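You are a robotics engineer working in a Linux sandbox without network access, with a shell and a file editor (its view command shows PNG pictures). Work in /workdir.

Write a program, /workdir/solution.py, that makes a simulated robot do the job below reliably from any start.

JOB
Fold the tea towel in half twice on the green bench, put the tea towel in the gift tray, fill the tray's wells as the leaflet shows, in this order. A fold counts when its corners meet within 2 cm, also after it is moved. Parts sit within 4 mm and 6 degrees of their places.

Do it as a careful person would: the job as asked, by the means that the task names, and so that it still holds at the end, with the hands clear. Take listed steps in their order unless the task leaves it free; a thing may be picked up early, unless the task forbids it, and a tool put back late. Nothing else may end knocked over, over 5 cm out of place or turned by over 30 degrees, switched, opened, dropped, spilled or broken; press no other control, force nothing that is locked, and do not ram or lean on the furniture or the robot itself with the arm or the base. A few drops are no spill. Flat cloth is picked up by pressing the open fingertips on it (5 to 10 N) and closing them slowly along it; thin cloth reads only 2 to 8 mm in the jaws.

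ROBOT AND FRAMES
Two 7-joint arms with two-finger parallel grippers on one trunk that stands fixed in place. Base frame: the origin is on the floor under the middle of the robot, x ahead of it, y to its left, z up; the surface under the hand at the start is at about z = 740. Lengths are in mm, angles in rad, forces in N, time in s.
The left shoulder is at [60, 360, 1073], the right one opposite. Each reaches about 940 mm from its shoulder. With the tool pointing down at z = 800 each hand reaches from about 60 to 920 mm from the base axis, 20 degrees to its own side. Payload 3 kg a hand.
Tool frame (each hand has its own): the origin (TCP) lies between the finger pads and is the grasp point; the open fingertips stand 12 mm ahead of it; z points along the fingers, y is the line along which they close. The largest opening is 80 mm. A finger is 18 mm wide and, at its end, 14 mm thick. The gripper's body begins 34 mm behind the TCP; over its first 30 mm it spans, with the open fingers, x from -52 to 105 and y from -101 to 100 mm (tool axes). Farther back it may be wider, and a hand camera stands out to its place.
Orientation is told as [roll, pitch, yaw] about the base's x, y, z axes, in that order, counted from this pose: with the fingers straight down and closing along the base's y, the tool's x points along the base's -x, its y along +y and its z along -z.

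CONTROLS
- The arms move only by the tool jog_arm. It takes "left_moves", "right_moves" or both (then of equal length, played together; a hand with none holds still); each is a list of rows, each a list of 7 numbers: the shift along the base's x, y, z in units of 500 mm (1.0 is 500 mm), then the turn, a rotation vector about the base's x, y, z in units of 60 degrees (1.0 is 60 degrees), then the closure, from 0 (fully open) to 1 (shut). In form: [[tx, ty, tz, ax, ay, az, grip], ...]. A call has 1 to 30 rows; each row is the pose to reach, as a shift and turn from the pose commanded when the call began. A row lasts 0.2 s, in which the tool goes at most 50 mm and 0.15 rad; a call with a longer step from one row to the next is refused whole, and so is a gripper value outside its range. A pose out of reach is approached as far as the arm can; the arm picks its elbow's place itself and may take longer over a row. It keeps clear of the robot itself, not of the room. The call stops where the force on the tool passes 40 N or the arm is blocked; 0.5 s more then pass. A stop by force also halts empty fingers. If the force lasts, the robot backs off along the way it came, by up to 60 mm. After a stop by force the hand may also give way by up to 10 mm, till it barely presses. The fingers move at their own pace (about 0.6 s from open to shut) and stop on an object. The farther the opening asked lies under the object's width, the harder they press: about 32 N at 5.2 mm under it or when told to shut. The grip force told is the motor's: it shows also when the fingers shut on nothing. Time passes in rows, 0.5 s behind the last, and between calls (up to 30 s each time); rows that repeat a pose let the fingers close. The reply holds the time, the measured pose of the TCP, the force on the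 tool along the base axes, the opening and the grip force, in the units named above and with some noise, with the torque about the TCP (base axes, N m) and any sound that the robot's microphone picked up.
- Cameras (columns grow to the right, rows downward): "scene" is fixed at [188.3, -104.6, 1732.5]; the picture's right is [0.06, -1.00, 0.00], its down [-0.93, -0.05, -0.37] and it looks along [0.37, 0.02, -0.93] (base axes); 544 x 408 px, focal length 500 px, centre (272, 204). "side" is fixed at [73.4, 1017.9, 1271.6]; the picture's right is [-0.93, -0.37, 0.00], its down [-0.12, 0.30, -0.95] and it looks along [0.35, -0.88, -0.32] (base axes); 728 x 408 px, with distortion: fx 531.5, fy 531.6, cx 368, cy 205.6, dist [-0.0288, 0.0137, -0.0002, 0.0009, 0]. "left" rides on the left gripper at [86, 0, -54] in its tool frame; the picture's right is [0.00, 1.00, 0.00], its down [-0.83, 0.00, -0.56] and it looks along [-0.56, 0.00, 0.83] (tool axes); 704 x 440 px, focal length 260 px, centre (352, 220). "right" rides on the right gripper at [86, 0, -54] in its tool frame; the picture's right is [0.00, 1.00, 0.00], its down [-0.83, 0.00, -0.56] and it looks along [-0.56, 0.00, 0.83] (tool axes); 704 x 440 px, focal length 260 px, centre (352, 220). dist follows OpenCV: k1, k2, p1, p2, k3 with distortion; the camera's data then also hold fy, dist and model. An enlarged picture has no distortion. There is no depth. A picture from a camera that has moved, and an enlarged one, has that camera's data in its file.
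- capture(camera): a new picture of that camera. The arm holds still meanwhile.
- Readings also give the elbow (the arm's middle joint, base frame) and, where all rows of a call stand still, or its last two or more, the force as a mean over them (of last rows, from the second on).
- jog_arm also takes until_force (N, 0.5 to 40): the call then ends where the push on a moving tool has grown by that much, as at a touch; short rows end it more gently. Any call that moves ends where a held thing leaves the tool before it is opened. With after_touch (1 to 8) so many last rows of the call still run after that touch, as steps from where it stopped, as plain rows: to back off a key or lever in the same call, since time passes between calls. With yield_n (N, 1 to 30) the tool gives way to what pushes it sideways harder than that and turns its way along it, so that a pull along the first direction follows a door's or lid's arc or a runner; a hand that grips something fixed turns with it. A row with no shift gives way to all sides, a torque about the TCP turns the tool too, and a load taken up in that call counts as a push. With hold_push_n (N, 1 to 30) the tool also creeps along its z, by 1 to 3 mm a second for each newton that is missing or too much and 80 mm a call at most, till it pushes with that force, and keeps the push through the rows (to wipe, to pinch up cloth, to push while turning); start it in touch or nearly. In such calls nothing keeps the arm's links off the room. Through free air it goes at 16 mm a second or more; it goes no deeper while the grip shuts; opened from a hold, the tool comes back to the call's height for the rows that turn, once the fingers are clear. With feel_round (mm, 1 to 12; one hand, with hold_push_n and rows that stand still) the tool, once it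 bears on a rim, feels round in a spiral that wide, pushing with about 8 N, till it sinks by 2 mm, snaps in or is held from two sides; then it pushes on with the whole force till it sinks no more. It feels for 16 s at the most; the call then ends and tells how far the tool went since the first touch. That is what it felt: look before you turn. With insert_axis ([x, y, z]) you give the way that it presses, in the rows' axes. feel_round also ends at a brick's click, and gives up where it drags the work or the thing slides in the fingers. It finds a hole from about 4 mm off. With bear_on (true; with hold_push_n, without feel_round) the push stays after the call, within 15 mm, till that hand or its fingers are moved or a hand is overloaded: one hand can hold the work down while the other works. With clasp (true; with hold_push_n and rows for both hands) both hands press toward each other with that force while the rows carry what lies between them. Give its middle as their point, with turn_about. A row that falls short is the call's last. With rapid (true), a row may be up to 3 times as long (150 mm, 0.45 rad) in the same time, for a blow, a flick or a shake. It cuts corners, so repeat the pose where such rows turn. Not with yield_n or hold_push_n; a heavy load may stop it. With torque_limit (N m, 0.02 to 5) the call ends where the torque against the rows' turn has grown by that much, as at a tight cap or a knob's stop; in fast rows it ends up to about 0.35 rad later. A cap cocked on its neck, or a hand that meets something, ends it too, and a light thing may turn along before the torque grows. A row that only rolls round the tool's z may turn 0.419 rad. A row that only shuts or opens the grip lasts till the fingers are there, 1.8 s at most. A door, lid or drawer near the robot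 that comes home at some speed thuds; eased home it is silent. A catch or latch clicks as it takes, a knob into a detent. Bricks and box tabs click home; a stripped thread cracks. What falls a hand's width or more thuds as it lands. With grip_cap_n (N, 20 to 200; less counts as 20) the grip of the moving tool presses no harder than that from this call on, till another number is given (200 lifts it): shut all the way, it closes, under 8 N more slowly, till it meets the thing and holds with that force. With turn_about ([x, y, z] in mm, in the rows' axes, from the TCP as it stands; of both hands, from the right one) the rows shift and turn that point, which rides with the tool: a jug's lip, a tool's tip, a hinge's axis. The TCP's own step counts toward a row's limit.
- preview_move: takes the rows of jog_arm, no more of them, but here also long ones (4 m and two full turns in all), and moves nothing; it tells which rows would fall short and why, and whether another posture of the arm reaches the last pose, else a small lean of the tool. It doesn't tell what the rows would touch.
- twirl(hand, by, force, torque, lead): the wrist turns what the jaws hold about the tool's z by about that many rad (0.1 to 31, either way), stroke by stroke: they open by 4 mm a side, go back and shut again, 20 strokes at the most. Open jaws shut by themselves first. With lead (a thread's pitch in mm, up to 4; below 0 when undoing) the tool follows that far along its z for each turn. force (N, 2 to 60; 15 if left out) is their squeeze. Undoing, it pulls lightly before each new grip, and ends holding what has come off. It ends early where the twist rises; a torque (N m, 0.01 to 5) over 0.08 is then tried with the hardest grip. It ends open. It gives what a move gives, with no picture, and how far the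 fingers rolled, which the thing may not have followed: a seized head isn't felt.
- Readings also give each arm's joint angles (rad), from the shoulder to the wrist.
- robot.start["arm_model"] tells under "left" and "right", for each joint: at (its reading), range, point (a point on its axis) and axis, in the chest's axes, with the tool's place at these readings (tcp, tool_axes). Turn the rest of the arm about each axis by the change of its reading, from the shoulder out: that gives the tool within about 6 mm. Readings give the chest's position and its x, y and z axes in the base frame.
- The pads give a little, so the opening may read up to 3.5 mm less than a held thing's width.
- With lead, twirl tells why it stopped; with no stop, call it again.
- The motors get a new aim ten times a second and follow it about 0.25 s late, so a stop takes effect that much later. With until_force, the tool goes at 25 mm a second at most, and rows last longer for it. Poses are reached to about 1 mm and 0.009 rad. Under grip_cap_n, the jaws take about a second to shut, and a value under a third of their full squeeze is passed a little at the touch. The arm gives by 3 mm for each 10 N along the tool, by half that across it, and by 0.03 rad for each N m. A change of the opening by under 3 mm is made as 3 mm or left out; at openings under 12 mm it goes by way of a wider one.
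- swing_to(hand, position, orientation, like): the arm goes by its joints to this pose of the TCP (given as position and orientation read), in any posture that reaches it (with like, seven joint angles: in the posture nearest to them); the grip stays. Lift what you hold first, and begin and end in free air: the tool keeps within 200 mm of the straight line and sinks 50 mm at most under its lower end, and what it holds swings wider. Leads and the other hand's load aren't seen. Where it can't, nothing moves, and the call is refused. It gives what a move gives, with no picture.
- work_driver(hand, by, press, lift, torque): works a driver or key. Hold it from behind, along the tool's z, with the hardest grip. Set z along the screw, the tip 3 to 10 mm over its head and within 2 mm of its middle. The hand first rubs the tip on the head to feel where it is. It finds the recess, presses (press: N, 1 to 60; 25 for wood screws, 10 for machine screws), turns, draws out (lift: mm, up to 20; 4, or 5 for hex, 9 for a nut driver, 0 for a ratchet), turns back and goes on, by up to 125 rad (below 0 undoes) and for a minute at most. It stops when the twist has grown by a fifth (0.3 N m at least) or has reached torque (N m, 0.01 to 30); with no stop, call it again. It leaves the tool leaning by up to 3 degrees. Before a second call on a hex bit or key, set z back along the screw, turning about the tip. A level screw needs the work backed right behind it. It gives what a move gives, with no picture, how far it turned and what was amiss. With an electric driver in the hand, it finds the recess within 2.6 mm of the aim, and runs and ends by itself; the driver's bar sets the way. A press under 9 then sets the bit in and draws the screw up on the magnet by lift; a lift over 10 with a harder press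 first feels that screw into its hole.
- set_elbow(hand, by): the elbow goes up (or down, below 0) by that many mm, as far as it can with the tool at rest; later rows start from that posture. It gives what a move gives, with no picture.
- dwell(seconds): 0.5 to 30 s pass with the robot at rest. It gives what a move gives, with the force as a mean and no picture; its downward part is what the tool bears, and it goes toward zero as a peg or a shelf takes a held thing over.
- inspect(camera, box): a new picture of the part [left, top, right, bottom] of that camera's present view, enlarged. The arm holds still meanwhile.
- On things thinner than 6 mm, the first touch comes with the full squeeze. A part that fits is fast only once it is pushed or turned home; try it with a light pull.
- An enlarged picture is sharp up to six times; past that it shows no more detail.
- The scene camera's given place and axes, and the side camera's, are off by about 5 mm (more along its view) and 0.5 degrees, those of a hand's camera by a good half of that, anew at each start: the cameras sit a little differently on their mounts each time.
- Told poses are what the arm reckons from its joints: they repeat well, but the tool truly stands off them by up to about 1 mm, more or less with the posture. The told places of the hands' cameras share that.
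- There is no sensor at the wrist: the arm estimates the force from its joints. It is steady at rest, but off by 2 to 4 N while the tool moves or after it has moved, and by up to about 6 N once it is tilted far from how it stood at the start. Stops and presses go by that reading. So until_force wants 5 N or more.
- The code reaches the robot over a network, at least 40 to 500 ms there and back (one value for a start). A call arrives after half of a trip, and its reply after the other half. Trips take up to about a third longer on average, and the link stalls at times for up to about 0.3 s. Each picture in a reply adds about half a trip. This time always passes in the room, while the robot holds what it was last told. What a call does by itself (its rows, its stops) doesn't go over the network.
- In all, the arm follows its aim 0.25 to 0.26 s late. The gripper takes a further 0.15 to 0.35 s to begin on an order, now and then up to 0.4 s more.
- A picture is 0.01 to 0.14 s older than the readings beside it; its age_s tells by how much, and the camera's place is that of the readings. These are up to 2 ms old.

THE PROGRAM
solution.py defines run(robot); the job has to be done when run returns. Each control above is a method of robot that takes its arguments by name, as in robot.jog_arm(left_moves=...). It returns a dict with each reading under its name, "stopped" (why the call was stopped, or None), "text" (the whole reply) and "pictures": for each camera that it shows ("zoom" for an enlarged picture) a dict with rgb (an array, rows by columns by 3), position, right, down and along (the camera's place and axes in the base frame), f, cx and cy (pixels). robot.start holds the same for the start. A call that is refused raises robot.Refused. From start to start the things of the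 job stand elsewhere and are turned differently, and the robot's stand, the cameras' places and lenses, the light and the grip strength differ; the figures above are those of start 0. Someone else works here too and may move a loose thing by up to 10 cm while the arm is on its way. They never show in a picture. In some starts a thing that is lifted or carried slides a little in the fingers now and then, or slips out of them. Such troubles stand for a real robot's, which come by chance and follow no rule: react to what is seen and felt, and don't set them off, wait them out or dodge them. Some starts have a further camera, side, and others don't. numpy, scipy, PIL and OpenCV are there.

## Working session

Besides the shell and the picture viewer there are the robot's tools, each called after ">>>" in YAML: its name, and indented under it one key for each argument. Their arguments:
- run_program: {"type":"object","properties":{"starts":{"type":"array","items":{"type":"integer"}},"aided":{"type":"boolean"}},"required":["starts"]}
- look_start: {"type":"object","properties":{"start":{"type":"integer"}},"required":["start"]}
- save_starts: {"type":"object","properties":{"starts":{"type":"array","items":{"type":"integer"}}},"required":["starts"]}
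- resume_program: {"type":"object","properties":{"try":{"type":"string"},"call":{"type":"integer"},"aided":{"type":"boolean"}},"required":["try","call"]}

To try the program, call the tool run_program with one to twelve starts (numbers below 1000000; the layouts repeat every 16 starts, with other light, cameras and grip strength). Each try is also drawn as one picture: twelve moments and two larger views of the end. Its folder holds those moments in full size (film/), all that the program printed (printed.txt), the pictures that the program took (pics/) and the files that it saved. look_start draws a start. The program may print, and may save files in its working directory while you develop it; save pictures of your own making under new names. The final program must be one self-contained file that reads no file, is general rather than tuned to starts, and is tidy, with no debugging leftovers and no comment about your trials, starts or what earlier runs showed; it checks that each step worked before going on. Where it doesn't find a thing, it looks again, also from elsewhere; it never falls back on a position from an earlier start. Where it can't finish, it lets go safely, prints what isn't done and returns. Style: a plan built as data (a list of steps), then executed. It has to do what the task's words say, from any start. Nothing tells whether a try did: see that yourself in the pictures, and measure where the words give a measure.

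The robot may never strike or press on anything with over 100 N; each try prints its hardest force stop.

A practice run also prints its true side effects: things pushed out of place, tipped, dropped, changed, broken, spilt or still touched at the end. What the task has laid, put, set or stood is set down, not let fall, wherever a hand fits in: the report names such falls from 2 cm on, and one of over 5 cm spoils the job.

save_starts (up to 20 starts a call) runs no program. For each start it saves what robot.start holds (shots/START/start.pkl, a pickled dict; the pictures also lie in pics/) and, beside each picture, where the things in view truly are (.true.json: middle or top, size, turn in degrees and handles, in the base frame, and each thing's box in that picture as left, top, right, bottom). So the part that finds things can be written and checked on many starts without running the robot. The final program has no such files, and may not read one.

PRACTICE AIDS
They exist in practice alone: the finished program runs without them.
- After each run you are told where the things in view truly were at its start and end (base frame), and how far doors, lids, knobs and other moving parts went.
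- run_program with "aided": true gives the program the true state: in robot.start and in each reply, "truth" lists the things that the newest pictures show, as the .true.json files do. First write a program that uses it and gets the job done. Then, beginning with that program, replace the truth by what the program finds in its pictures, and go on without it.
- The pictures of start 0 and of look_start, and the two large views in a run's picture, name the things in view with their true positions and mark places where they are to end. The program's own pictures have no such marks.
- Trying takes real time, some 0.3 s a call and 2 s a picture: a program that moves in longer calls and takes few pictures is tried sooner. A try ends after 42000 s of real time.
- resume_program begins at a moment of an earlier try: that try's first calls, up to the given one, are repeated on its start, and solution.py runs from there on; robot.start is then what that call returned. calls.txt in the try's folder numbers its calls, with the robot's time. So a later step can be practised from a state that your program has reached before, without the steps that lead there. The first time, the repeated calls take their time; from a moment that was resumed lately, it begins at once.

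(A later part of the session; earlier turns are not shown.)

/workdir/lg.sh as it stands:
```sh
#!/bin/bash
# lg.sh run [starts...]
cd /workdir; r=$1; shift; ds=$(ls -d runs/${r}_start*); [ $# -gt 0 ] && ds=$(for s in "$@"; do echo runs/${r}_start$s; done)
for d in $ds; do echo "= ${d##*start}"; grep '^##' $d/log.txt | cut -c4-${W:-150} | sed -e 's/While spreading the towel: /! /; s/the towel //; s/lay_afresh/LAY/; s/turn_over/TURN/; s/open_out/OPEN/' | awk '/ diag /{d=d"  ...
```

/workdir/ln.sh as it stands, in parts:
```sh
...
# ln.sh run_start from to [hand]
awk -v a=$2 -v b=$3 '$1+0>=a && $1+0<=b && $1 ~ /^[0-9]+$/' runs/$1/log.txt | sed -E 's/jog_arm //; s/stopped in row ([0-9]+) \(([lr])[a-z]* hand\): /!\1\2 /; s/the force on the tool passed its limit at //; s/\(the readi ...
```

View /workdir/v/a.png

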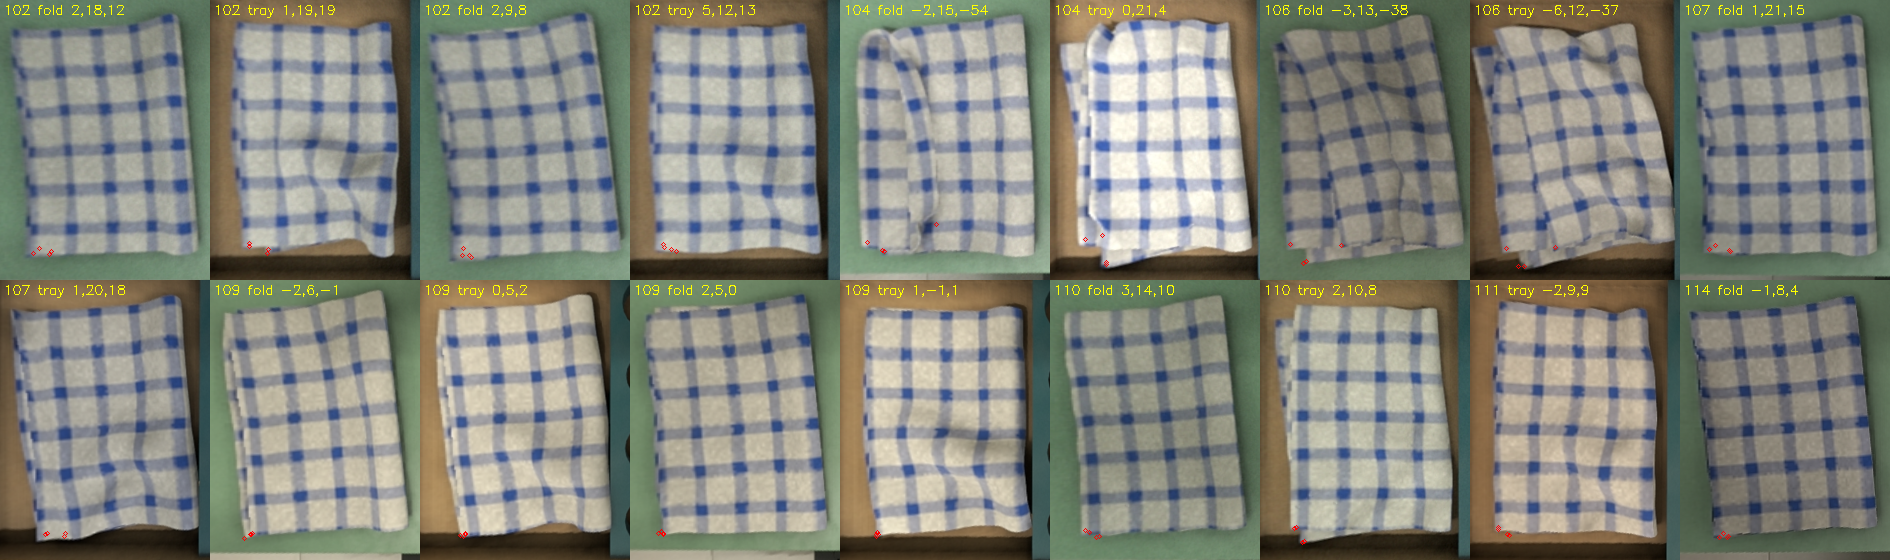

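```bash
cd /workdir; X(){ awk -v a=$2 -v b=$3 '$1+0>=a && $1+0<=b && $1 ~ /^[0-9]+$/' runs/$1/log.txt | sed -E 's/jog_arm //; s/F\[[^]]*\] //g; s/hand out of reach, approached as far as the arm can//; s/ J[-0-9.,]*//g' | cut -c1-200; echo; }; X 159_start114 434 456 | grep -v let_go; W=90 ./lg.sh 159 101 103 106 | grep -v -E 'lower| >|rake' | sed -E 's/ N[-0-9]+ F[-0-9]+ R[-0-9]+ L[-0-9]+ z\[[^]]*\]//; s/ [gp]\[[^]]*\]//g' | cut -c1-120 | tr '\n' ';'; grep -h -E '^## .* (second|tray) [0-9]+x[0-9]+ w' runs/159_*/log.txt | grep -v GAPS | cut -d' ' -f4-9 | sort | tr '\n' ';'
```

```text
434 capture put_in_tray>zoomed
435 inspect put_in_tray>zoomed
436 put_in_tray>draw_near>travel t=1164  | l [379 662 1078] w79.7 | r [562 176 761] w79.8
437 draw_near>press>touch_down t=1167  | l [379 662 1079] w79.7 | r [563 177 757] w79.7
438 put_in_tray>draw_near>press t=1172  | l [379 662 1078] w79.7 | r [563 17 757] w79.8
439 put_in_tray>draw_near>rise t=1174  | l [379 662 1078] w79.7 | r [562 15 804] w79.9
440 draw_near>packet>travel t=1176  | l [379 662 1078] w79.7 | r [557 27 964] w79.9
441 capture draw_near>packet>outline
442 capture put_in_tray>draw_near>zoomed
443 inspect put_in_tray>draw_near>zoomed
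444 put_in_tray>come_down>travel t=1182  | l [497 100 952] w59.7 | r [634 -76 952] w59.9
445 put_in_tray>come_down>follow t=1185  | l [472 4 760] w59.7 | r [658 19 759] w59.9
446 put_in_tray>put_in_tray t=1187  | l [473 4 822] w79.7 | r [658 20 760] w59.8
447 pleat>press>touch_down t=1189  | l [472 4 822] w79.7 | r [660 20 758] w59.8
448 take_hold>pleat>press t=1198  | l [472 4 822] w79.7 | r [660 21 758] w5.1
449 put_in_tray>put_in_tray>take_hold t=1201  | l [473 4 822] w79.7 | r [658 20 836] w2.9
450 put_in_tray>put_in_tray>take_hold t=1205  | l [473 4 822] w79.7 | r [658 20 760] w70.0
451 pleat>press>touch_down t=1208  | l [472 4 822] w79.7 | r [659 20 759] w70.1
452 take_hold>pleat>press t=1212  | l [472 4 822] w79.7 | r [659 20 760] w5.7
453 put_in_tray>put_in_tray>take_hold t=1215  | l [473 4 822] w79.7 | r [658 20 836] w4.9
454 preview_move put_in_tray>plough>can_follow
455 put_in_tray>put_in_tray>plough t=1220  | l [483 32 767] w79.7 | r [658 20 836] w4.9
456 put_in_tray>plough>clasp t=1224  | l [486 -4 760] w0.0 | r [658 20 836] w4.9

= 101;#108 Could not stand the parts clear of the folding place: the hand met something ;#155 start 271x207 a27 k3.1 ;#200 OPEN 441x306 a81 k2.5  dh440 d490 d378;#218 LAY 431x330 a92 k2.7 ;#311 OPEN 442x189 a41 k2.9  dh505 dh371 d397 dh326 dh412 d395;#424 OPEN 468x310 a88 k2.5  dh367 d381 dh466 d510 dh508 d510 d400;#442 LAY 458x330 a103 k2.7 ;#453 smooth 461x327 a102 k2.8 ;#467 TURN 461x250 a77 k2.2 ;#484 LAY 459x331 a104 k2.1 FLAT;#497 first 334x229  GAPS 9 10 [-1,-8,3] [3,-8,6] ;#517 second 235x217 w180,164 l224,204 GAPS 9 12 [153,-177,4] [10,6,3] ;#517 Could not fold in half again: after the second fold the towel meas;#521 second 236x216 a29 k2.6 ;#521 enough;= 103;#133 start 299x187 a30 k3.1 ;#247 OPEN 467x300 a88 k2.2  dh442 d467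 dh455 d494 dh496 d510 d386;#264 LAY 459x332 a103 k2.1 FLAT;#277 first 333x235  GAPS 6 9 [-3,8,3] [0,6,2] ;#296 second 236x222 w181,158 l226,183 GAPS 8 9 [135,-209,11] [0,0,0] ;#296 Could not fold in half again: after the second fold the towel measu;#301 second 239x220 a30 k2.7 ;#314 shake_out 356x171 a31 k2.7 ;#393 OPEN 450x294 a46 k2.8  dh352 d363 dh479 d510 d400;#469 OPEN 468x180 a44 k2.6  dh421 d467 dh332 dh368 d412;#584 OPEN 443x330 a87 k2.2  dh392 d375 dh367 d363 dh427 d490 d365;#584 enough;= 106;#110 start 296x187 a27 k3.4 ;#211 OPEN 441x315 a87 k2.2  dh274 dh408 d412 dh504 d510 d400;#228 LAY 446x329 a94 k2.2 ;#247 smooth 446x326 a93 k2.0 ;#262 TURN 411x250 a69 k2.1 ;#399 OPEN 440x320 a86 k2.2  dh445 dh423 d494 dh403 d399 dh475 d510 d387;#416 LAY 458x332 a103 k2.2 FLAT;#429 first 334x232  GAPS 3 5 [1,-3,1] [2,-3,3] ;#449 second 237x180 w179,163 l235,234 GAP 51 [[-10,7,1],[-8,4,4],[8,-31,8],[9,20,;#490 tray 247x183 w180,167 l246,223 GAP 49 [[-9,8,5],[-9,2,10],[10,-29,15],[9,20,;#612 The job is done.;second 236x170 w166,168 l227,232 GAP 10;second 237x180 w179,163 l235,234 GAP 51;second 238x168 w166,163 l228,234 GAP 18;second 239x171 w167,167 l228,235 GAP 9;second 241x173 w169,167 l228,237 GAP 19;second 241x176 w175,172 l226,236 GAP 21;second 242x170 w168,167 l228,238 GAP 10;second 242x174 w172,171 l227,235 GAP 21;second 242x176 w175,168 l225,237 GAP 74;tray 233x169 w161,162 l230,224 GAP 7;tray 234x176 w169,160 l229,227 GAP 18;tray 238x177 w168,175 l231,229 GAP 22;tray 239x173 w157,163 l229,229 GAP 23;tray 240x168 w164,157 l234,226 GAP 15;tray 241x171 w158,164 l234,238 GAP 9;tray 245x172 w168,169 l239,228 GAP 20;tray 247x177 w176,175 l237,233 GAP 34;tray 247x183 w180,167 l246,223 GAP 49;
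```

```bash
cd /workdir && wc -l src/*.py && cat src/g_fold.py
```

```text
  238 src/a_base.py
  141 src/b_see.py
  121 src/c_parts.py
  115 src/d_cloth.py
   56 src/e_cell.py
  534 src/f_job.py
  117 src/g_fold.py
  221 src/h_pack.py
  120 src/i_plan.py
 1663 total


class Folder:
    """Makes the two folds and takes the packet to the tray."""

    def __init__(self, towel):
        self.towel, self.cell, self.arms = towel, towel.cell, towel.arms
        self.crease = vec(max(self.cell.near + 230, 555), max(towel.tray_side, -150) + SHORT / 2 + 52)

    def middle_line(self, outline, inset):
        """The hands over both ends of the line that halves the towel's length, the right one in front."""
        middle, axis, _, width = outline.box()
        front, back = (np.mean(outline.edges(middle + out * (width / 2 - 50), axis), axis=0)
                       for out in (across(axis), -across(axis)))
        line = unit(back - front)
        front, back = outline.edges(front, line)
        return Pair.through(front + inset * line, back - inset * line)

    def along_side(self, outline, axis, depths, insets):
        """The near and the far end of a line that runs this deep inside the side that faces the tray."""
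        middle, axis = outline.box()[0], axis * math.copysign(1, axis[0])
        inwards, ends = across(axis), []
        for out, depth, inset in zip((-axis, axis), depths, insets):
            side = outline.edges(middle + 80 * out, inwards)[0]
            ends.append(outline.edges(side + 26 * inwards, out)[1] + (depth - 26) * inwards - inset * out)
        return ends

    def fold_once(self, outline):
        """Lifted by both ends of its middle line, the towel hangs in halves; so it is laid down again."""
        towel, pair = self.towel, self.middle_line(outline, 24)
        towel.come_down(pair, 40)
        towel.take_hold(HANDS)
        towel.over_the_edge(pair, self.crease[1], LONG / 2 - 13)
        towel.draw_in(pair.at(*self.crease))
        return towel.overview(self.crease - (40, 0))

    def take_side(self, outline):
        """Rakes up the side that faces the tray; tells where the hands are and where they have to lay it."""
        towel = self.towel
        for bites in vec(39, 33), vec(42, 39), vec(46, 46):
            inwards = outline.box()[1]
            spots = self.along_side(outline, across(inwards), (bites - 8) / 2, (20, 22))
            ends = [outline.edges(spot, inwards, 20)[1] - lip * inwards - 5 * across(inwards)
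                    for spot, lip in zip(spots, bites - (7, 4))]
            pair = Pair.through(*spots, 0.2)
            self.arms.opening.update(right=bites[0] + 8, left=bites[1] + 8)
            towel.come_down(pair, None, -0.02)
            if towel.rake(inwards):
                return pair._replace(middle=pair.middle + 20 * inwards), Pair.through(*ends, pair.lean).closer(-1)
            self.arms.set_jaws(40, *HANDS)
            self.arms.rise(60, *HANDS)
            towel.part(pair)
            outline = towel.overview(self.crease - (40, 0))
        raise Trouble('the side does not come between the fingers')

    def fold_again(self, outline):
        """Turns one side over onto the other."""
        towel, (pair, end) = self.towel, self.take_side(outline)
        towel.follow(pair.poses(70, -45), pair.poses(105, -norm(end.middle - pair.middle) / 2, 0.1), step=30)
        towel.follow(end.poses(70, 45, 0.3), end.poses(22, 0, 0.35), step=20, rest=1)
        towel.check_hold(*HANDS)
        self.arms.set_jaws(40, *HANDS)
        towel.follow(end.poses(22, -10, 0.2), end.poses(35, -20, 0.2), end.poses(80, -30), step=10, within=40, opening=80)
        self.stroke_down(end)
        towel.part(end)
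        return towel.packet(end.middle - (0, 60), BENCH)

    def stroke_down(self, pair):
        """One finger of each hand pins the packet while the other strokes its open side flat."""
        self.towel.follow(*(pair.poses(high, 16, -0.015) for high in (60, 22, 10)), rest=1, opening=0, within=20)
        stroke = [(-pair.forwards * max(0, gap - 5) / 2, gap) for gap in np.linspace(10, 60, 11)]
        self.towel.press(dict.fromkeys(HANDS, stroke), 9.0)
        self.arms.rise(50, *HANDS)

    def draw_near(self, outline):
        """Slides the packet towards the tray where its closed corner is a long reach for the right hand."""
        near, far = self.along_side(outline, outline.box()[1], (30, 30), (0, 0))
        way = vec(0, SHOULDER['right'][1] + math.sqrt((REACH - 10) ** 2 - (far[0] + 30 - SHOULDER['right'][0]) ** 2) - far[1])
        if way[1] > -10:
            return outline
        self.cell.travel(opening=80, right=pose((near + far) / 2, TOUCH + 10, angle_of(far - near) + math.pi / 2))
        self.towel.press({'right': [(way * part, 80) for part in np.linspace(0.05, 1, 20)]}, 6.0)
        self.arms.rise(50, 'right')
        return self.towel.packet(outline.middle + way, BENCH)

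    def plough(self, pair):
        """A finger of the left hand runs along under the lifted fold and stands it up between the jaws."""
        for deeper in 0, 7, 14:
            for entry in 65, 55, 45, 30:
                stations = (entry, 70, -11), (entry, 16, -11), (entry - 5, 16, 20 + deeper), (13, 16, 27 + deeper)
                way = [pair.closer(by).poses(high, ahead, 0.25)['left'] for by, high, ahead in stations]
                if self.arms.can_follow('left', way):
                    break
            self.arms.go(step=12, rest=1, left=way)
            self.towel.clasp('left', pair.closer(13).poses(9, deeper - 9)['left'])
            if self.arms.width('left') > FOUR_SHEETS:
                return
            self.towel.let_go('left')
        raise Trouble('the fold does not come between the fingers')

    def put_in_tray(self, outline, tray):
        """Takes it by the fold, the closed corner first, and draws it in over the tray's wall."""
        towel, outline = self.towel, self.draw_near(outline)
        pair = Pair.through(*self.along_side(outline, outline.box()[1], (25, 25), (25, 20))[::-1], 0.25)
        towel.come_down(pair, 60)
        self.arms.move(opening=80, left=pair.poses(70)['left'])
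        towel.take_hold(['right'], FOUR_SHEETS, 85)
        self.plough(pair)
        pair = pair.closer(4)
        end = pair.at(*tray.compartment, angle_of(tray.along) + math.pi)
        towel.follow(pair.poses(65, -15), end.poses(70, 100, 0.2), end.poses(60, 20, 0.2), end.poses(36, -55, 0.2),
                     end.poses(26, -38, 0.2), step=20, within=20)
        towel.check_hold(*HANDS)
        self.arms.set_jaws(40, *HANDS)
        towel.follow(end.poses(50, -55, 0.2), end.poses(110, -45), step=30, within=40)
        towel.part(end)
        return towel.packet(tray.compartment, TRAY_FLOOR)
```

```bash
cd /workdir && cat src/h_pack.py src/i_plan.py
```

```text
def grid(xs, ys, zs):
    return np.array(np.meshgrid(xs, ys, zs)).reshape(3, -1).T


class Errand(namedtuple('Errand', 'part pick way place')):
    """A part with the poses for taking, carrying and setting it down."""

    def is_low(self):
        """Whether the part, should it slip, meets the bench before it leaves the fingers."""
        return self.way[:, 2].max() < self.pick[2] + 18


class Packer:
    """Moves the parts with the right hand, low over the bench and clear of their neighbours."""

    HAND = 'right'
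    BITE = 10.0         # how far under a part's top the TCP holds it
    PLAY = 22.0         # how much wider than the top the jaws come down
    # Points on the gripper's body, its plug, its camera and the wrist, in tool axes.
    BODY = np.vstack([grid([-19, 19], np.linspace(-101, 101, 13), [-34, -70, -105]),
                      grid([-35, -53], [-17, 17], [-45, -82]), grid([55, 75, 95, 110], [-15, 15], [-48, -80]),
                      [[*55 * heading(angle), -108] for angle in np.arange(12) * math.pi / 6]])

    def __init__(self, cell):
        self.cell, self.arms = cell, cell.arms
        self.errand, self.stood = None, {kind: [] for kind in LEAFLET}

    # -- looking

    def survey(self):
        """Looks down from one place after another until the tray and all parts are found."""
        cell = self.cell
        low, high = vec(cell.near + 4, cell.right_edge + 8), vec(cell.near + 700, cell.left_edge - 8)
        self.arms.opening[self.HAND] = 80.0
        cell.travel(left=cell.rest_pose('left'))
        pictures, relief = [], None
        for ahead, aside in [(130, 170), (130, 390), (340, 610), (340, 390), (340, 170), (130, 610),
                             (130, 800), (300, 800), (240, 500), (240, 280), (240, 60), (420, 280)]:
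            xy = vec(cell.near + ahead, cell.right_edge + aside)
            view = airborne(self.HAND, xy, 1100, min(math.pi, easy_yaw(self.HAND, xy) + 2.35))
            view[4] = max(view[4], 0.4)
            if within_reach(self.HAND, view):
                cell.travel(right=view)
                pictures.append(cell.picture(self.HAND))
            if len(pictures) >= 5:
                tray = Tray(pictures, low, high)
                relief = Relief(pictures, low, high, tray, find_parts(pictures, low, high, tray, self.stood))
                if len(relief.parts) == len(LEAFLET):
                    break
        self.arms.untwist(self.HAND, most=0.25)
        return relief

    def calibrate(self, tray):
        """Looks at the wells from four sides to learn how the camera sits on its mount."""
        cell = self.cell
        sightings = [[] for _ in tray.wells]
        for turn, height in (2.2, 380), (0.9, 260), (-0.9, 380), (-2.2, 260):
            yaw = easy_yaw(self.HAND, tray.strip) + turn
            cell.travel(right=cell.viewpoint(self.HAND, tray.strip, height, yaw, 0.4))
            picture = cell.picture(self.HAND)
            for mark, well, radius in zip(sightings, tray.wells, WELL_RADII):
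                seen = find_circle(picture, well, WELL_RIM, radius, within=15)
                if seen is not None:
                    mark.append((picture, picture.pixels([*seen, WELL_RIM])))
        if sum(map(len, sightings)) < 11:
            raise Trouble('the wells do not show from all sides')
        cell.mount[self.HAND] = find_mount([mark for mark in sightings if mark], WELL_RIM)

    def pinpoint(self, near, z, radius, yaw, floor, colour=None):
        """The middle of a circle, seen from close above it."""
        self.cell.travel(right=airborne(self.HAND, near, max(z + 90, floor), yaw))
        self.arms.untwist(self.HAND, most=0.35)
        middle = find_circle(self.cell.picture(self.HAND), near, z, radius, colour)
        if middle is None:
            raise Trouble('something is no longer where it was seen')
        return middle

    # -- room for the hand

    def holding(self, kind, xy, foot, yaw, tilt):
        """The pose that holds a part standing on this level; it leans about the jaws' own line."""
        return pose(xy, foot + kind.height - self.BITE, yaw, tilt * heading(yaw))

    def lowest(self, relief, heights, kind, xy, yaw, tilt, play):
        """How low the TCP can go, at these places and yaws, before the hand meets something."""
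        inner = kind.radius + play / 2
        fingers = np.vstack([grid([-9, 9], [inner, inner + 14], [12]), grid([-9, 9], [inner + 26], [-20])])
        points = np.vstack([self.BODY, fingers, fingers * [1, -1, 1]]) @ tool_axes(pose((0, 0), 0, 0, (tilt, 0))).T
        turned = np.exp(1j * yaw)[..., None] * (points[:, 0] + 1j * points[:, 1])
        below = relief.view.at(heights, xy[..., None, :] + np.stack([turned.real, turned.imag], axis=-1))
        return (below - points[:, 2]).max(axis=-1)

    def best_hold(self, relief, heights, kind, xy, foot, tilt, wish):
        """The pose with the most room around it, turned as little as may be from a wished yaw."""
        options, yaws = [], easy_yaw(self.HAND, xy) + np.linspace(-2.4, 2.4, 49)
        for yaw, lowest in zip(yaws, self.lowest(relief, heights, kind, xy, yaws, tilt, self.PLAY)):
            p = self.holding(kind, xy, foot, yaw, tilt)
            if within_reach(self.HAND, p) and within_reach(self.HAND, shifted(p, dz=50)):
                options.append((min(p[2] - lowest, 16) - 0.6 * abs(yaw - wish), p))
        return max(options, key=lambda option: option[0], default=(-math.inf, None))

    def plan(self, relief, part, xy, foot):
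        """The errand that brings a part to a place on this level, or None where there is no room."""
        heights, options = relief.without(part), []
        for tilt in 0, 0.2, -0.2, 0.3, 0.4, -0.4, 0.5, 0.6, -0.6, -0.75:
            room, place = self.best_hold(relief, heights, part.kind, xy, foot, tilt, 0.0)
            if place is not None:
                room_there, pick = self.best_hold(relief, heights, part.kind, part.xy, part.foot, tilt, place[3])
                options.append((min(room, room_there), min(room, room_there) - 3 * abs(tilt), pick, place))
        room, _, pick, place = max(options, key=lambda option: option[1], default=(0, 0, None, None))
        return Errand(part, pick, self.low_way(relief, part, pick, place), place) if room > 3 else None

    def plan_aside(self, relief, part):
        """An errand to the free strip to the right of the tray, a low one if there is any."""
        cell, errands = self.cell, []
        room = ndimage.distance_transform_edt(relief.without(part) < BENCH + 5) * relief.view.step
        spots = grid(cell.near + np.arange(60, 480, 30), cell.right_edge + vec(75, 150), [0])[:, :2]
        spots = [xy for xy in spots if 330 < norm(xy - SHOULDER[self.HAND]) < 750 and relief.view.at(room, xy) > 50]
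        for xy in spots[:5]:
            errands += filter(None, [self.plan(relief, part, xy, BENCH)])
            if errands and errands[-1].is_low():
                break
        return min(errands, key=lambda errand: errand.way[:, 2].max(), default=None)

    def low_way(self, relief, part, pick, place):
        """From above one pose to above the other: round things where there is room, else just over them."""
        view, heights, kind, tilt = relief.view, relief.without(part), part.kind, pick[4:] @ heading(pick[3])
        ground = view.highest(relief.without(part, 200), kind.girth + 8)

        def yaw_and_foot(xy):
            gone, left = (np.linalg.norm(xy - p[:2], axis=-1) for p in (pick, place))
            yaw = np.interp(gone / (gone + left + 0.01), [0.15, 0.6], [pick[3], place[3]])
            return yaw, np.maximum(np.maximum(view.at(ground, xy) + 13 * (view.at(ground, xy) > BENCH), BENCH + 7),
                                   self.lowest(relief, heights, kind, xy, yaw, tilt, 0) + 6 + self.BITE - kind.height)

        lifts = cv2.resize(yaw_and_foot(view.xy[::2, ::2])[1], heights.shape[::-1]) - BENCH
        out = np.linalg.norm(view.xy - SHOULDER[self.HAND] - 170 * pick[4:], axis=-1)
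        barred = np.pad(((out < 280) | (out > REACH + 25))[10:-10, 10:-10], 10, constant_values=True)
        track = view.easiest_track(view.highest(lifts, 6) + 0.1 * view.highest(lifts, 18) - 5 + 150 * barred,
                                   pick[:2], place[:2])
        way = np.array([self.holding(kind, xy, foot, yaw, tilt) for xy, yaw, foot in zip(track, *yaw_and_foot(track))])
        way[:, 2] = ndimage.maximum_filter1d(way[:, 2], 3)
        rises = np.diff(way[:, 2], prepend=pick[2], append=place[2])
        kept = (np.arange(len(way)) % 5 == 0) | (np.abs(rises[:-1]) > 3) | (np.abs(rises[1:]) > 3)
        return np.repeat(way, kept * (1 + (rises[:-1] > 15)), axis=0)

    # -- the hand on the parts

    def check_hold(self, kind):
        if abs(self.arms.width(self.HAND) - 2 * kind.radius) > 6:
            raise Trouble(f'the {kind.name} is not between the fingers')

    def bring(self, relief, errand):
        """Takes a part and brings it to just above its place."""
        arms, kind, (part, pick, _, place) = self.arms, errand.part.kind, errand
        floor = max(p.foot + p.kind.height for p in relief.parts if norm(p.xy - part.xy) < 170) + 25
        arms.opening[self.HAND] = 2 * kind.radius + self.PLAY
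        pick[:2] = self.pinpoint(part.xy, part.foot + kind.height, kind.radius, pick[3], floor, kind.colour)
        self.errand = errand._replace(way=self.low_way(relief, part, pick, place))
        arms.go(right=[at_height(pick, arms.aim[self.HAND][2]), shifted(pick, dz=self.BITE + 22)])
        if arms.move(step=5, options={'until_force': 10}, right=pick):
            raise Trouble(f'the hand met something at the {kind.name}')
        arms.set_jaws(0, self.HAND)
        self.check_hold(kind)
        arms.go(right=self.errand.way, rest=1)
        self.check_hold(kind)

    def lower(self, place):
        """Goes down until the part bears on something; tells how far above its place that is."""
        for force in 6, 10:
            self.arms.move(step=4, options={'until_force': force}, right=shifted(place, dz=-5))
            short = self.arms.measured(self.HAND)[2] - place[2]
            if short < 3:
                break
        return short

    def release(self):
        arms = self.arms
        arms.set_jaws(2 * self.errand.part.kind.radius + self.PLAY, self.HAND)
        arms.move(step=30, right=shifted(arms.aim[self.HAND], dz=70))
        self.stood[self.errand.part.kind].append(arms.aim[self.HAND][:2])
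        self.errand = None

    def put_back(self):
        """Stands a part that is still in the hand where it was taken, and lets go."""
        arms = self.arms
        if self.errand:
            part, pick, way, _ = self.errand
            if arms.holds(self.HAND) and arms.width(self.HAND) > 2 * part.kind.radius - 6:
                here = arms.aim[self.HAND]
                back = way[int(np.argmin([norm(p[:2] - here[:2]) for p in way]))::-1] + vec(0, 0, 12, 0, 0, 0)
                arms.move(right=[at_height(here, max(here[2], back[0][2])), *back])
                self.lower(pick)
            self.release()

    def set_aside(self, relief, parts, urgent):
        """Stands one of these parts aside: one with a low way, and of such an urgent one."""
        errands = []
        for part in sorted(parts, key=lambda part: (not urgent(part), part.xy[1])):
            errands += filter(None, [self.plan_aside(relief, part)])
            if errands and errands[-1].is_low():
                break
        if not errands:
            raise Trouble('the hand has no room to stand a part aside')
        errand = errands[-1] if errands[-1].is_low() else errands[0]
        self.bring(relief, errand)
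        self.lower(errand.place)
        self.release()

    def seat(self, relief, errand, well):
        """Brings a part to its well and sets it in, a little to one side where it meets the rim."""
        arms, place = self.arms, errand.place
        place[:2] = self.pinpoint(relief.tray.wells[well], WELL_RIM, WELL_RADII[well], place[3], 940)
        self.bring(relief, errand)
        for shift in (0, 0), (1.8, 0), (-1.8, 0), (0, 1.8), (0, -1.8):
            arms.move(right=[at_height(p, place[2] + 36) for p in (arms.aim[self.HAND], shifted(place, *shift))])
            if self.lower(shifted(place, *shift)) < 12:
                return self.release()
        raise Trouble(f'the {errand.part.kind.name} does not go into its well')


class Job:
    """The steps of the plan; each one looks before it acts and checks what it has done."""

    def __init__(self, robot):
        self.cell = Cell(robot)
        self.packer = Packer(self.cell)
        self.towel = self.spreader = self.folder = self.outline = self.relief = None

    def look_round(self):
        self.cell.survey()
        self.packer.calibrate(self.take_stock().tray)

    def take_stock(self):
        self.relief = self.packer.survey()
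        return self.relief

    def is_in_the_way(self, part):
        depth, y = part.xy[0] - self.cell.near, part.xy[1]
        return (y > self.towel.right_y - 150 or y > self.towel.tray_side - 60 and depth < 440
                or part.kind is FLASK and depth < 430 and y > self.relief.tray.compartment[1] - 200
                or part.kind is TIN and not self.is_aside(part))

    def is_aside(self, part):
        return part.xy[1] < self.relief.tray.corners()[:, 1].min() - 70

    def clear_bench(self):
        for _ in range(2 * len(LEAFLET)):
            relief = self.take_stock()
            self.towel = Towel(self.cell, relief.tray)
            if not any(map(self.is_in_the_way, relief.parts)):
                break
            self.packer.set_aside(relief, itertools.filterfalse(self.is_aside, relief.parts), self.is_in_the_way)
        self.spreader, self.folder = Spreader(self.towel), Folder(self.towel)

    def spread(self):
        self.outline = self.spreader.spread()

    def fold_once(self):
        self.outline = self.folder.fold_once(self.outline)
        self.check_size('the first fold', SHORT, LONG / 2)

    def fold_again(self):
        self.outline = self.folder.fold_again(self.outline)
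        self.check_size('the second fold', LONG / 2, SHORT / 2)

    def check_size(self, fold, length, width):
        seen = self.outline.box()[2:]
        if not (-10 < seen[0] - length < 35 and -25 < seen[1] - width < 30):
            raise Trouble(f'after {fold} the towel measures {seen[0]:.0f} by {seen[1]:.0f} mm')

    def put_in_tray(self):
        self.outline = self.folder.put_in_tray(self.towel.packet(self.outline.middle, BENCH), self.relief.tray)
        self.check_size('the move to the tray', LONG / 2, SHORT / 2)
        if not self.relief.tray.encloses(self.outline.points):
            raise Trouble("the towel lies over the tray's wall")
        self.relief = None

    def fill_well(self, well):
        relief, kind = self.relief or self.take_stock(), LEAFLET[well]
        for _ in range(3):
            if relief.is_filled(well):
                return
            parts = [part for part in relief.loose_parts() if part.kind is kind]
            if not parts:
                raise Trouble(f'no {kind.name} stands on the bench')
            errands = [self.packer.plan(relief, part, relief.tray.wells[well], TRAY_FLOOR) for part in parts]
            if any(errands):
                self.packer.seat(relief, min(filter(None, errands), key=lambda errand: sum(errand.way[:, 2] - errand.pick[2])), well)
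            else:
                crowd = [part for part in relief.loose_parts() if norm(part.xy - parts[0].xy) < 160]
                self.packer.set_aside(relief, crowd, lambda part: part.kind is not kind)
            relief = self.take_stock()
        if not relief.is_filled(well):
            raise Trouble(f'the {kind.name} does not stand in its well')

    def let_go(self):
        """Puts down whatever is held and takes the hands clear."""
        self.relief = None
        self.packer.put_back()
        if self.towel:
            self.towel.put_down()
        self.cell.rest(*HANDS)


# What a step is for, what it does, how many steps to go back where it fails, and how often.
Step = namedtuple('Step', 'goal action back tries')

PLAN = [
    Step('find the bench and the tray', Job.look_round, 0, 3),
    Step('stand the parts clear of the folding place', Job.clear_bench, 0, 6),
    Step('spread the towel', Job.spread, 0, 2),
    Step('fold the towel in half', Job.fold_once, 1, 12),
    Step('fold the towel in half again', Job.fold_again, 2, 8),
    Step('find the tray again', Job.take_stock, 0, 3),
    Step('put the towel in the tray', Job.put_in_tray, 4, 5),
    *(Step(f'stand the {kind.name} in well {well + 1}', functools.partial(Job.fill_well, well=well), 0, 6)
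      for well, kind in enumerate(LEAFLET)),
    Step('take the hands clear', Job.let_go, 0, 1),
]


def run(robot):
    job, failures, at = Job(robot), Counter(), 0
    while at < len(PLAN):
        step = PLAN[at]
        try:
            step.action(job)
            at += 1
        except (Trouble, robot.Refused) as trouble:
            print(f'Could not {step.goal}: {trouble}.')
            with contextlib.suppress(robot.Refused):
                job.let_go()
            failures[at] += 1
            if failures[at] == step.tries:
                print('Not done:', '; '.join(step.goal for step in PLAN[at:]))
                return
            at -= step.back
    print('The job is done.')
```

```bash
cd /workdir && sed -n 1,290p src/f_job.py
```

```text
# Where to pinch, the line along which the fingers close, their opening, the way in which
# the cloth leads from there to the other hand, and whether the fingertips stand on it.
Pinch = namedtuple('Pinch', 'spot closing opening lead on_cloth', defaults=[True])


class Pair(namedtuple('Pair', 'middle angle span lean')):
    """Both hands on a line that runs from the right to the left one; they lean apart and close across it."""

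    @classmethod
    def through(cls, right, left, lean=0.0):
        line = left - right
        return cls((right + left) / 2, nearest_turn(angle_of(line), math.pi / 2), norm(line), lean)

    @property
    def forwards(self):
        return -across(heading(self.angle))

    def at(self, x, y, angle=math.pi / 2):
        return self._replace(middle=vec(x, y), angle=angle)

    def closer(self, by):
        return self._replace(span=self.span - 2 * by)

    def spot(self, hand):
        return self.middle + OUTWARDS[hand][1] * heading(self.angle) * self.span / 2

    def apart(self, span):
        """Side by side, as the hands come and go."""
        return self._replace(angle=np.clip(self.angle, 0.9, math.pi - 0.9), span=max(self.span, span), lean=0)

    def poses(self, high, ahead=0.0, tip=0.0):
        """The hands this high over the bench, shifted and with the fingers tipped across their line."""
        return {hand: airborne(hand, self.spot(hand) + ahead * self.forwards, TOUCH + high,
                               self.angle - (math.pi if hand == 'left' else 0),
                               tip * self.forwards - side * self.lean * heading(self.angle))
                for hand, side in zip(HANDS, (1, -1))}


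class Towel:
    """Looking at the towel and handling it; it is always laid by drawing it along as it comes down."""

    def __init__(self, cell, tray):
        self.cell, self.arms = cell, cell.arms
        near_hem = max(cell.near + np.interp(cell.near, [330, 430], [45, 35]), 305)
        self.hems = {-1: near_hem, 1: near_hem + SHORT}
        reach = SHOULDER['right'][1] + math.sqrt(REACH ** 2 - (self.hems[1] - 40 - SHOULDER['right'][0]) ** 2)
        self.tray_side = tray.corners()[:, 1].max()
        self.right_y = min(max(min(reach - 20, reach / 2 + 15), self.tray_side + 65), cell.left_edge - 530)
        self.middle = vec(near_hem + SHORT / 2, self.right_y + LONG / 2)
        self.gathered = {}

    # -- looking

    def outline(self, hand, level=BENCH + 2, step=1.5):
        cell = self.cell
        return Outline(TopView(cell.picture(hand), (cell.near - 20, cell.right_edge),
                               (cell.near + WORK_DEPTH, cell.left_edge + 20), level, step))

    def overview(self, xy, height=420.0):
        """The outline from above, by the right hand's camera unless that hand holds the towel."""
        cell = self.cell
        if self.arms.holds('right'):
            cell.travel(left=cell.viewpoint('left', xy, height, ahead=0.45))
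            return self.outline('left')
        cell.travel(opening=80, left=cell.rest_pose('left'),
                    right=cell.viewpoint('right', (xy[0], min(xy[1], self.right_y + 130)), height, ahead=0.5))
        self.arms.untwist(*HANDS)
        return self.outline('right')

    def find(self):
        """Looks from one place after another until the whole towel shows."""
        outlines = []
        for shift in (0, 0), (-60, -330), (90, 0), (90, -330):
            with contextlib.suppress(Trouble):
                outlines.append(self.overview(self.middle + shift))
                if outlines[-1].whole():
                    break
        if not outlines:
            raise Trouble('the towel is nowhere to be seen')
        return max(outlines, key=lambda outline: outline.area)

    def packet(self, xy, floor):
        """The outline of the twice folded towel, seen from straight above its fold."""
        cell = self.cell
        cell.travel(opening=80, left=cell.rest_pose('left'), right=cell.viewpoint('right', xy, 280, math.pi / 2, 0.45))
        self.arms.untwist(*HANDS)
        return self.outline('right', floor + 4, 1.0)

    def close_look(self, places, yaws):
        cell = self.cell
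        cell.travel(**{hand: cell.viewpoint(hand, xy, 200, yaws[hand]) for hand, xy in places.items()})
        return {hand: self.outline(hand) for hand in places}

    # -- the fingers on the cloth

    def stance(self, hand, pinch, turn=0.0):
        """The pose for a pinch, leaning only about the line along which the fingers close."""
        out = pinch.spot - SHOULDER[hand]
        side = across(pinch.closing) * math.copysign(1, across(pinch.closing) @ out)
        lean = min(0.55, max(0.0, norm(out) - REACH) / 170 / max(0.2, side @ unit(out)))
        easy = easy_yaw(hand, pinch.spot)
        if lean > 0.22:
            yaw = nearest_turn(angle_of(-side), easy)
        else:
            yaw = nearest_turn(angle_of(side), easy - np.clip(turn / 2, -0.85, 0.85), math.pi)
        return pose(pinch.spot, TOUCH + 5 + 7 * lean, yaw, side * lean)

    def touch_down(self, hands):
        """Sinks slowly until the fingertips bear on the bench or on a pile of cloth."""
        aims = self.arms.aim
        while hands:
            stopped = self.arms.move(step=1, options={'until_force': 14},
                                     **{hand: at_height(aims[hand], TOUCH - 1 + 7 * norm(aims[hand][4:])) for hand in hands})
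            others = [hand for hand in hands if stopped and hand not in stopped]
            hands = others if len(others) < len(hands) else []

    def press(self, strokes, push):
        """With the fingertips pressed down, takes each hand through its shifts and openings."""
        self.touch_down(list(strokes))
        rows = {}
        for hand, stroke in strokes.items():
            start = self.arms.aim[hand]
            rows[hand] = [(start, self.arms.opening[hand])] * 2
            rows[hand] += [(shifted(start, *shift), opening) for shift, opening in stroke]
        return self.arms.jog(rows, hold_push_n=push)

    def pleat(self, hands):
        """Closes the fingers along the cloth, so that it rises between them."""
        self.gathered.update({hand: self.arms.opening[hand] for hand in hands})
        if self.press({hand: [(vec(0, 0), self.gathered[hand] * part) for part in np.linspace(0.8, 0, 5)]
                       for hand in hands}, 9.0):
            self.arms.set_jaws(0, *hands)

    def unpleat(self, slides):
        """Presses the pleats down and strokes them open while the hands slide so far; then rises."""
        self.press({hand: [(slide * part, self.gathered[hand] * part) for part in np.linspace(0.2, 1, 5)]
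                    for hand, slide in slides.items()}, 8.0)
        self.arms.rise(50, *slides)

    def take_hold(self, hands, least=TWO_SHEETS, lift=22.0):
        """Pleats the cloth and tries the hold with a small lift; a hand with too little tries again, wider."""
        arms, stances = self.arms, dict(self.arms.aim)
        for attempt in range(3):
            if attempt:
                arms.opening.update({hand: min(80.0, self.gathered[hand] + 10) for hand in hands})
                arms.move(step=5, rest=1, **{hand: stances[hand] for hand in hands})
            self.pleat(hands)
            arms.move(step=8, rest=2, **{hand: at_height(arms.aim[hand], TOUCH + lift) for hand in hands})
            hands = [hand for hand in hands if arms.width(hand) < least]
            if not hands:
                return
        raise Trouble('the towel does not come between the fingers')

    def rake(self, inwards):
        """One finger of each hand pins the layers down while the other pushes their edge up against it."""
        arms = self.arms
        for _ in range(3):
            arms.opening.update({hand: arms.width(hand) for hand in HANDS})
            rows = math.ceil(max(arms.opening.values()) / 3.6)
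            shut = np.clip(np.arange(-1, rows + 5) / rows, 0, 1)        # the jaws answer later than the arm
            if rows < 3 or not self.press({hand: [(inwards * (gap - 3) / 2 * (a + b) / 2, gap * (1 - c))
                                                  for a, b, c in zip(shut, shut[1:], shut[2:])]
                                           for hand, gap in arms.opening.items()}, 12.0):
                break
        arms.move(step=8, rest=2, opening=0,
                  **{hand: at_height(shifted(arms.aim[hand], *5 * inwards), TOUCH + 22) for hand in HANDS})
        return all(map(arms.holds, HANDS))

    def clasp(self, hand, end):
        """Closes the fingers, on the way to a pose, on cloth that already stands between them."""
        start, opening = self.arms.aim[hand], self.arms.opening[hand]
        self.arms.jog({hand: [(end + (start - end) * min(1, part * 1.3), opening * part)
                              for part in (*np.linspace(0.9, 0, 10), 0, 0)]})

    def pinch(self, pinches, rise=0.0):
        """Pinches the cloth up; tells for each hand the yaw that has it leading inwards."""
        stances, yaws = {}, {}
        for hand, pinch in pinches.items():
            turn = nearest_turn(angle_of(-OUTWARDS[hand]) - angle_of(pinch.lead), 0)
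            stances[hand] = shifted(self.stance(hand, pinch, turn), dz=rise if pinch.on_cloth else 0)
            easy = easy_yaw(hand, self.middle + OUTWARDS[hand] * LONG / 2)
            yaws[hand] = np.clip(stances[hand][3] + turn, easy - WRIST_TRAVEL + 0.5, easy + WRIST_TRAVEL - 0.5)
            self.arms.opening[hand] = pinch.opening
        self.cell.travel(**stances)
        pressed = [hand for hand, pinch in pinches.items() if pinch.on_cloth]
        if pressed:
            self.take_hold(pressed)
        for hand in pinches.keys() - pressed:
            self.arms.move(step=1, **{hand: shifted(stances[hand], dz=-3.7)})
            self.arms.set_jaws(0, hand)
            self.gathered[hand] = 45.0
        if not all(TWO_SHEETS < self.arms.width(hand) < 20 for hand in pinches):
            raise Trouble('the towel is not between the fingers')
        return yaws

    def check_hold(self, *hands):
        for hand in hands:
            if not self.arms.holds(hand):
                raise Trouble(f'the towel has slipped out of the {hand} hand')

    def let_go(self, *hands):
        """Opens just above the bench and rises."""
        arms = self.arms
        hands = [hand for hand in hands if arms.opening[hand] < 80]
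        if hands:
            arms.move(**{hand: at_height(arms.aim[hand], max(arms.aim[hand][2], TOUCH + 7)) for hand in hands})
            arms.set_jaws(80, *hands)
            arms.rise(50, *hands)

    # -- carrying it by its tips

    def lift(self, starts):
        self.arms.raise_elbows(*starts)
        rises = {}
        for hand, start in starts.items():
            here = self.arms.aim[hand]
            rises[hand] = airborne(hand, here[:2], (here[2] + start[2]) / 2, here[3])
        self.arms.go(step=40, rest=2, within=25, **{hand: [rises[hand], starts[hand]] for hand in starts})
        self.check_hold(*starts)

    def path(self, hand, end, way, length, drag):
        """The poses that lay hanging cloth of this length behind the hand."""
        profile = [(length + drag, length + 15), (length, length - 30), (length / 2, length / 2 - 18),
                   (35, 24), (0, 10)]
        return [airborne(hand, end[:2] - way * back, TOUCH + high, end[3]) for back, high in profile]

    def path_over_edge(self, hand, end):
        """The poses that let the towel down in front of the bench and draw it in over the edge."""
        near = self.cell.near
        profile = [(max(near, 330), SHORT), (near - 33, SHORT), (near - 33, SHORT - 90), (near + 30, 130),
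                   (near + 130, 70), (end[0] - 35, 24), (end[0], 10)]
        return [airborne(hand, (x, end[1]), TOUCH + high, end[3]) for x, high in profile]

    def lay(self, hand, end, way, length, drag):
        """Lifts the towel clear and lays it, moving along way, until the hand is at end."""
        path = self.path(hand, end, way, length, drag)
        self.lift({hand: path[0]})
        self.arms.untwist(hand)
        self.arms.go(step=30, **{hand: path[1:]})
        self.check_hold(hand)

    def stretch_and_lay(self, yaws, way, inset, longest):
        """Pulls the hanging towel taut between the hands and lays it across the bench; tells their span."""
        arms = self.arms
        span = np.clip(norm(arms.aim['left'][:2] - arms.aim['right'][:2]) - 15, 300, longest - 15)
        end, drag = vec(self.hems[way], self.right_y) + inset, min(50, 72 - inset[0])
        ends = {'right': pose(end, 0, yaws['right']), 'left': pose(end + (0, span), 0, yaws['left'])}
        path = self.path_over_edge if way > 0 else functools.partial(self.path, way=vec(way, 0), length=SHORT - 20, drag=drag)
        self.lift({hand: path(hand, end)[0] for hand, end in ends.items()})
        arms.move(step=10, options={'until_force': 5.5}, left=shifted(arms.aim['left'], dy=longest - span))
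        self.check_hold(*HANDS)
        taut = arms.aim['left'][1] - arms.aim['right'][1]
        ends['left'][1] = ends['right'][1] + 0.96 * taut
        arms.go(step=30, within=20, **{hand: path(hand, end) for hand, end in ends.items()})
        self.check_hold(*HANDS)
        return taut

    def put_down(self):
        """Lays whatever the hands still hold on the free part of the bench and lets go."""
        arms = self.arms
        held = [hand for hand in HANDS if arms.holds(hand) and arms.aim[hand][2] > TOUCH + 130]
        self.let_go(*(hand for hand in HANDS if not arms.holds(hand) or arms.aim[hand][2] < TOUCH + 30))
        if len(held) == 2:
            middle = (arms.aim['left'][:2] + arms.aim['right'][:2]) / 2
            ends = {hand: arms.aim[hand][:2] - middle + (self.middle[0], max(middle[1], self.right_y + 130))
                    for hand in HANDS}
            arms.move(step=30, **{hand: [airborne(hand, ends[hand], z, arms.aim[hand][3])
                                         for z in (max(arms.aim[hand][2], 1000), TOUCH + 22)] for hand in HANDS})
        elif held:
            hand = held[0]
            self.cell.rest(HANDS[hand == 'left'])
            end = pose(self.middle + OUTWARDS[hand] * 160, 0, arms.aim[hand][3])
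            start = airborne(hand, self.middle - OUTWARDS[hand] * 60, TOUCH + 420, end[3])
            arms.move(step=30, **{hand: [airborne(hand, arms.aim[hand][:2], start[2], end[3]), start,
                                         airborne(hand, end[:2], TOUCH + 20, end[3])]})
        if any(arms.holds(hand) and arms.aim[hand][2] > TOUCH + 45 for hand in HANDS):
            arms.move(step=30, **{hand: airborne(hand, arms.aim[hand][:2], TOUCH + 40, arms.aim[hand][3])
                                  for hand in HANDS if arms.holds(hand)})
        self.let_go(*HANDS)

    # -- carrying it by a line across it

    def follow(self, *stations, **how):
        self.arms.go(**{hand: [station[hand] for station in stations] for hand in HANDS}, **how)

    def come_down(self, pair, opening, tip=0.0):
        """From apart to where the hands all but touch the cloth."""
        self.cell.travel(opening=opening, **pair.apart(220).poses(200))
```

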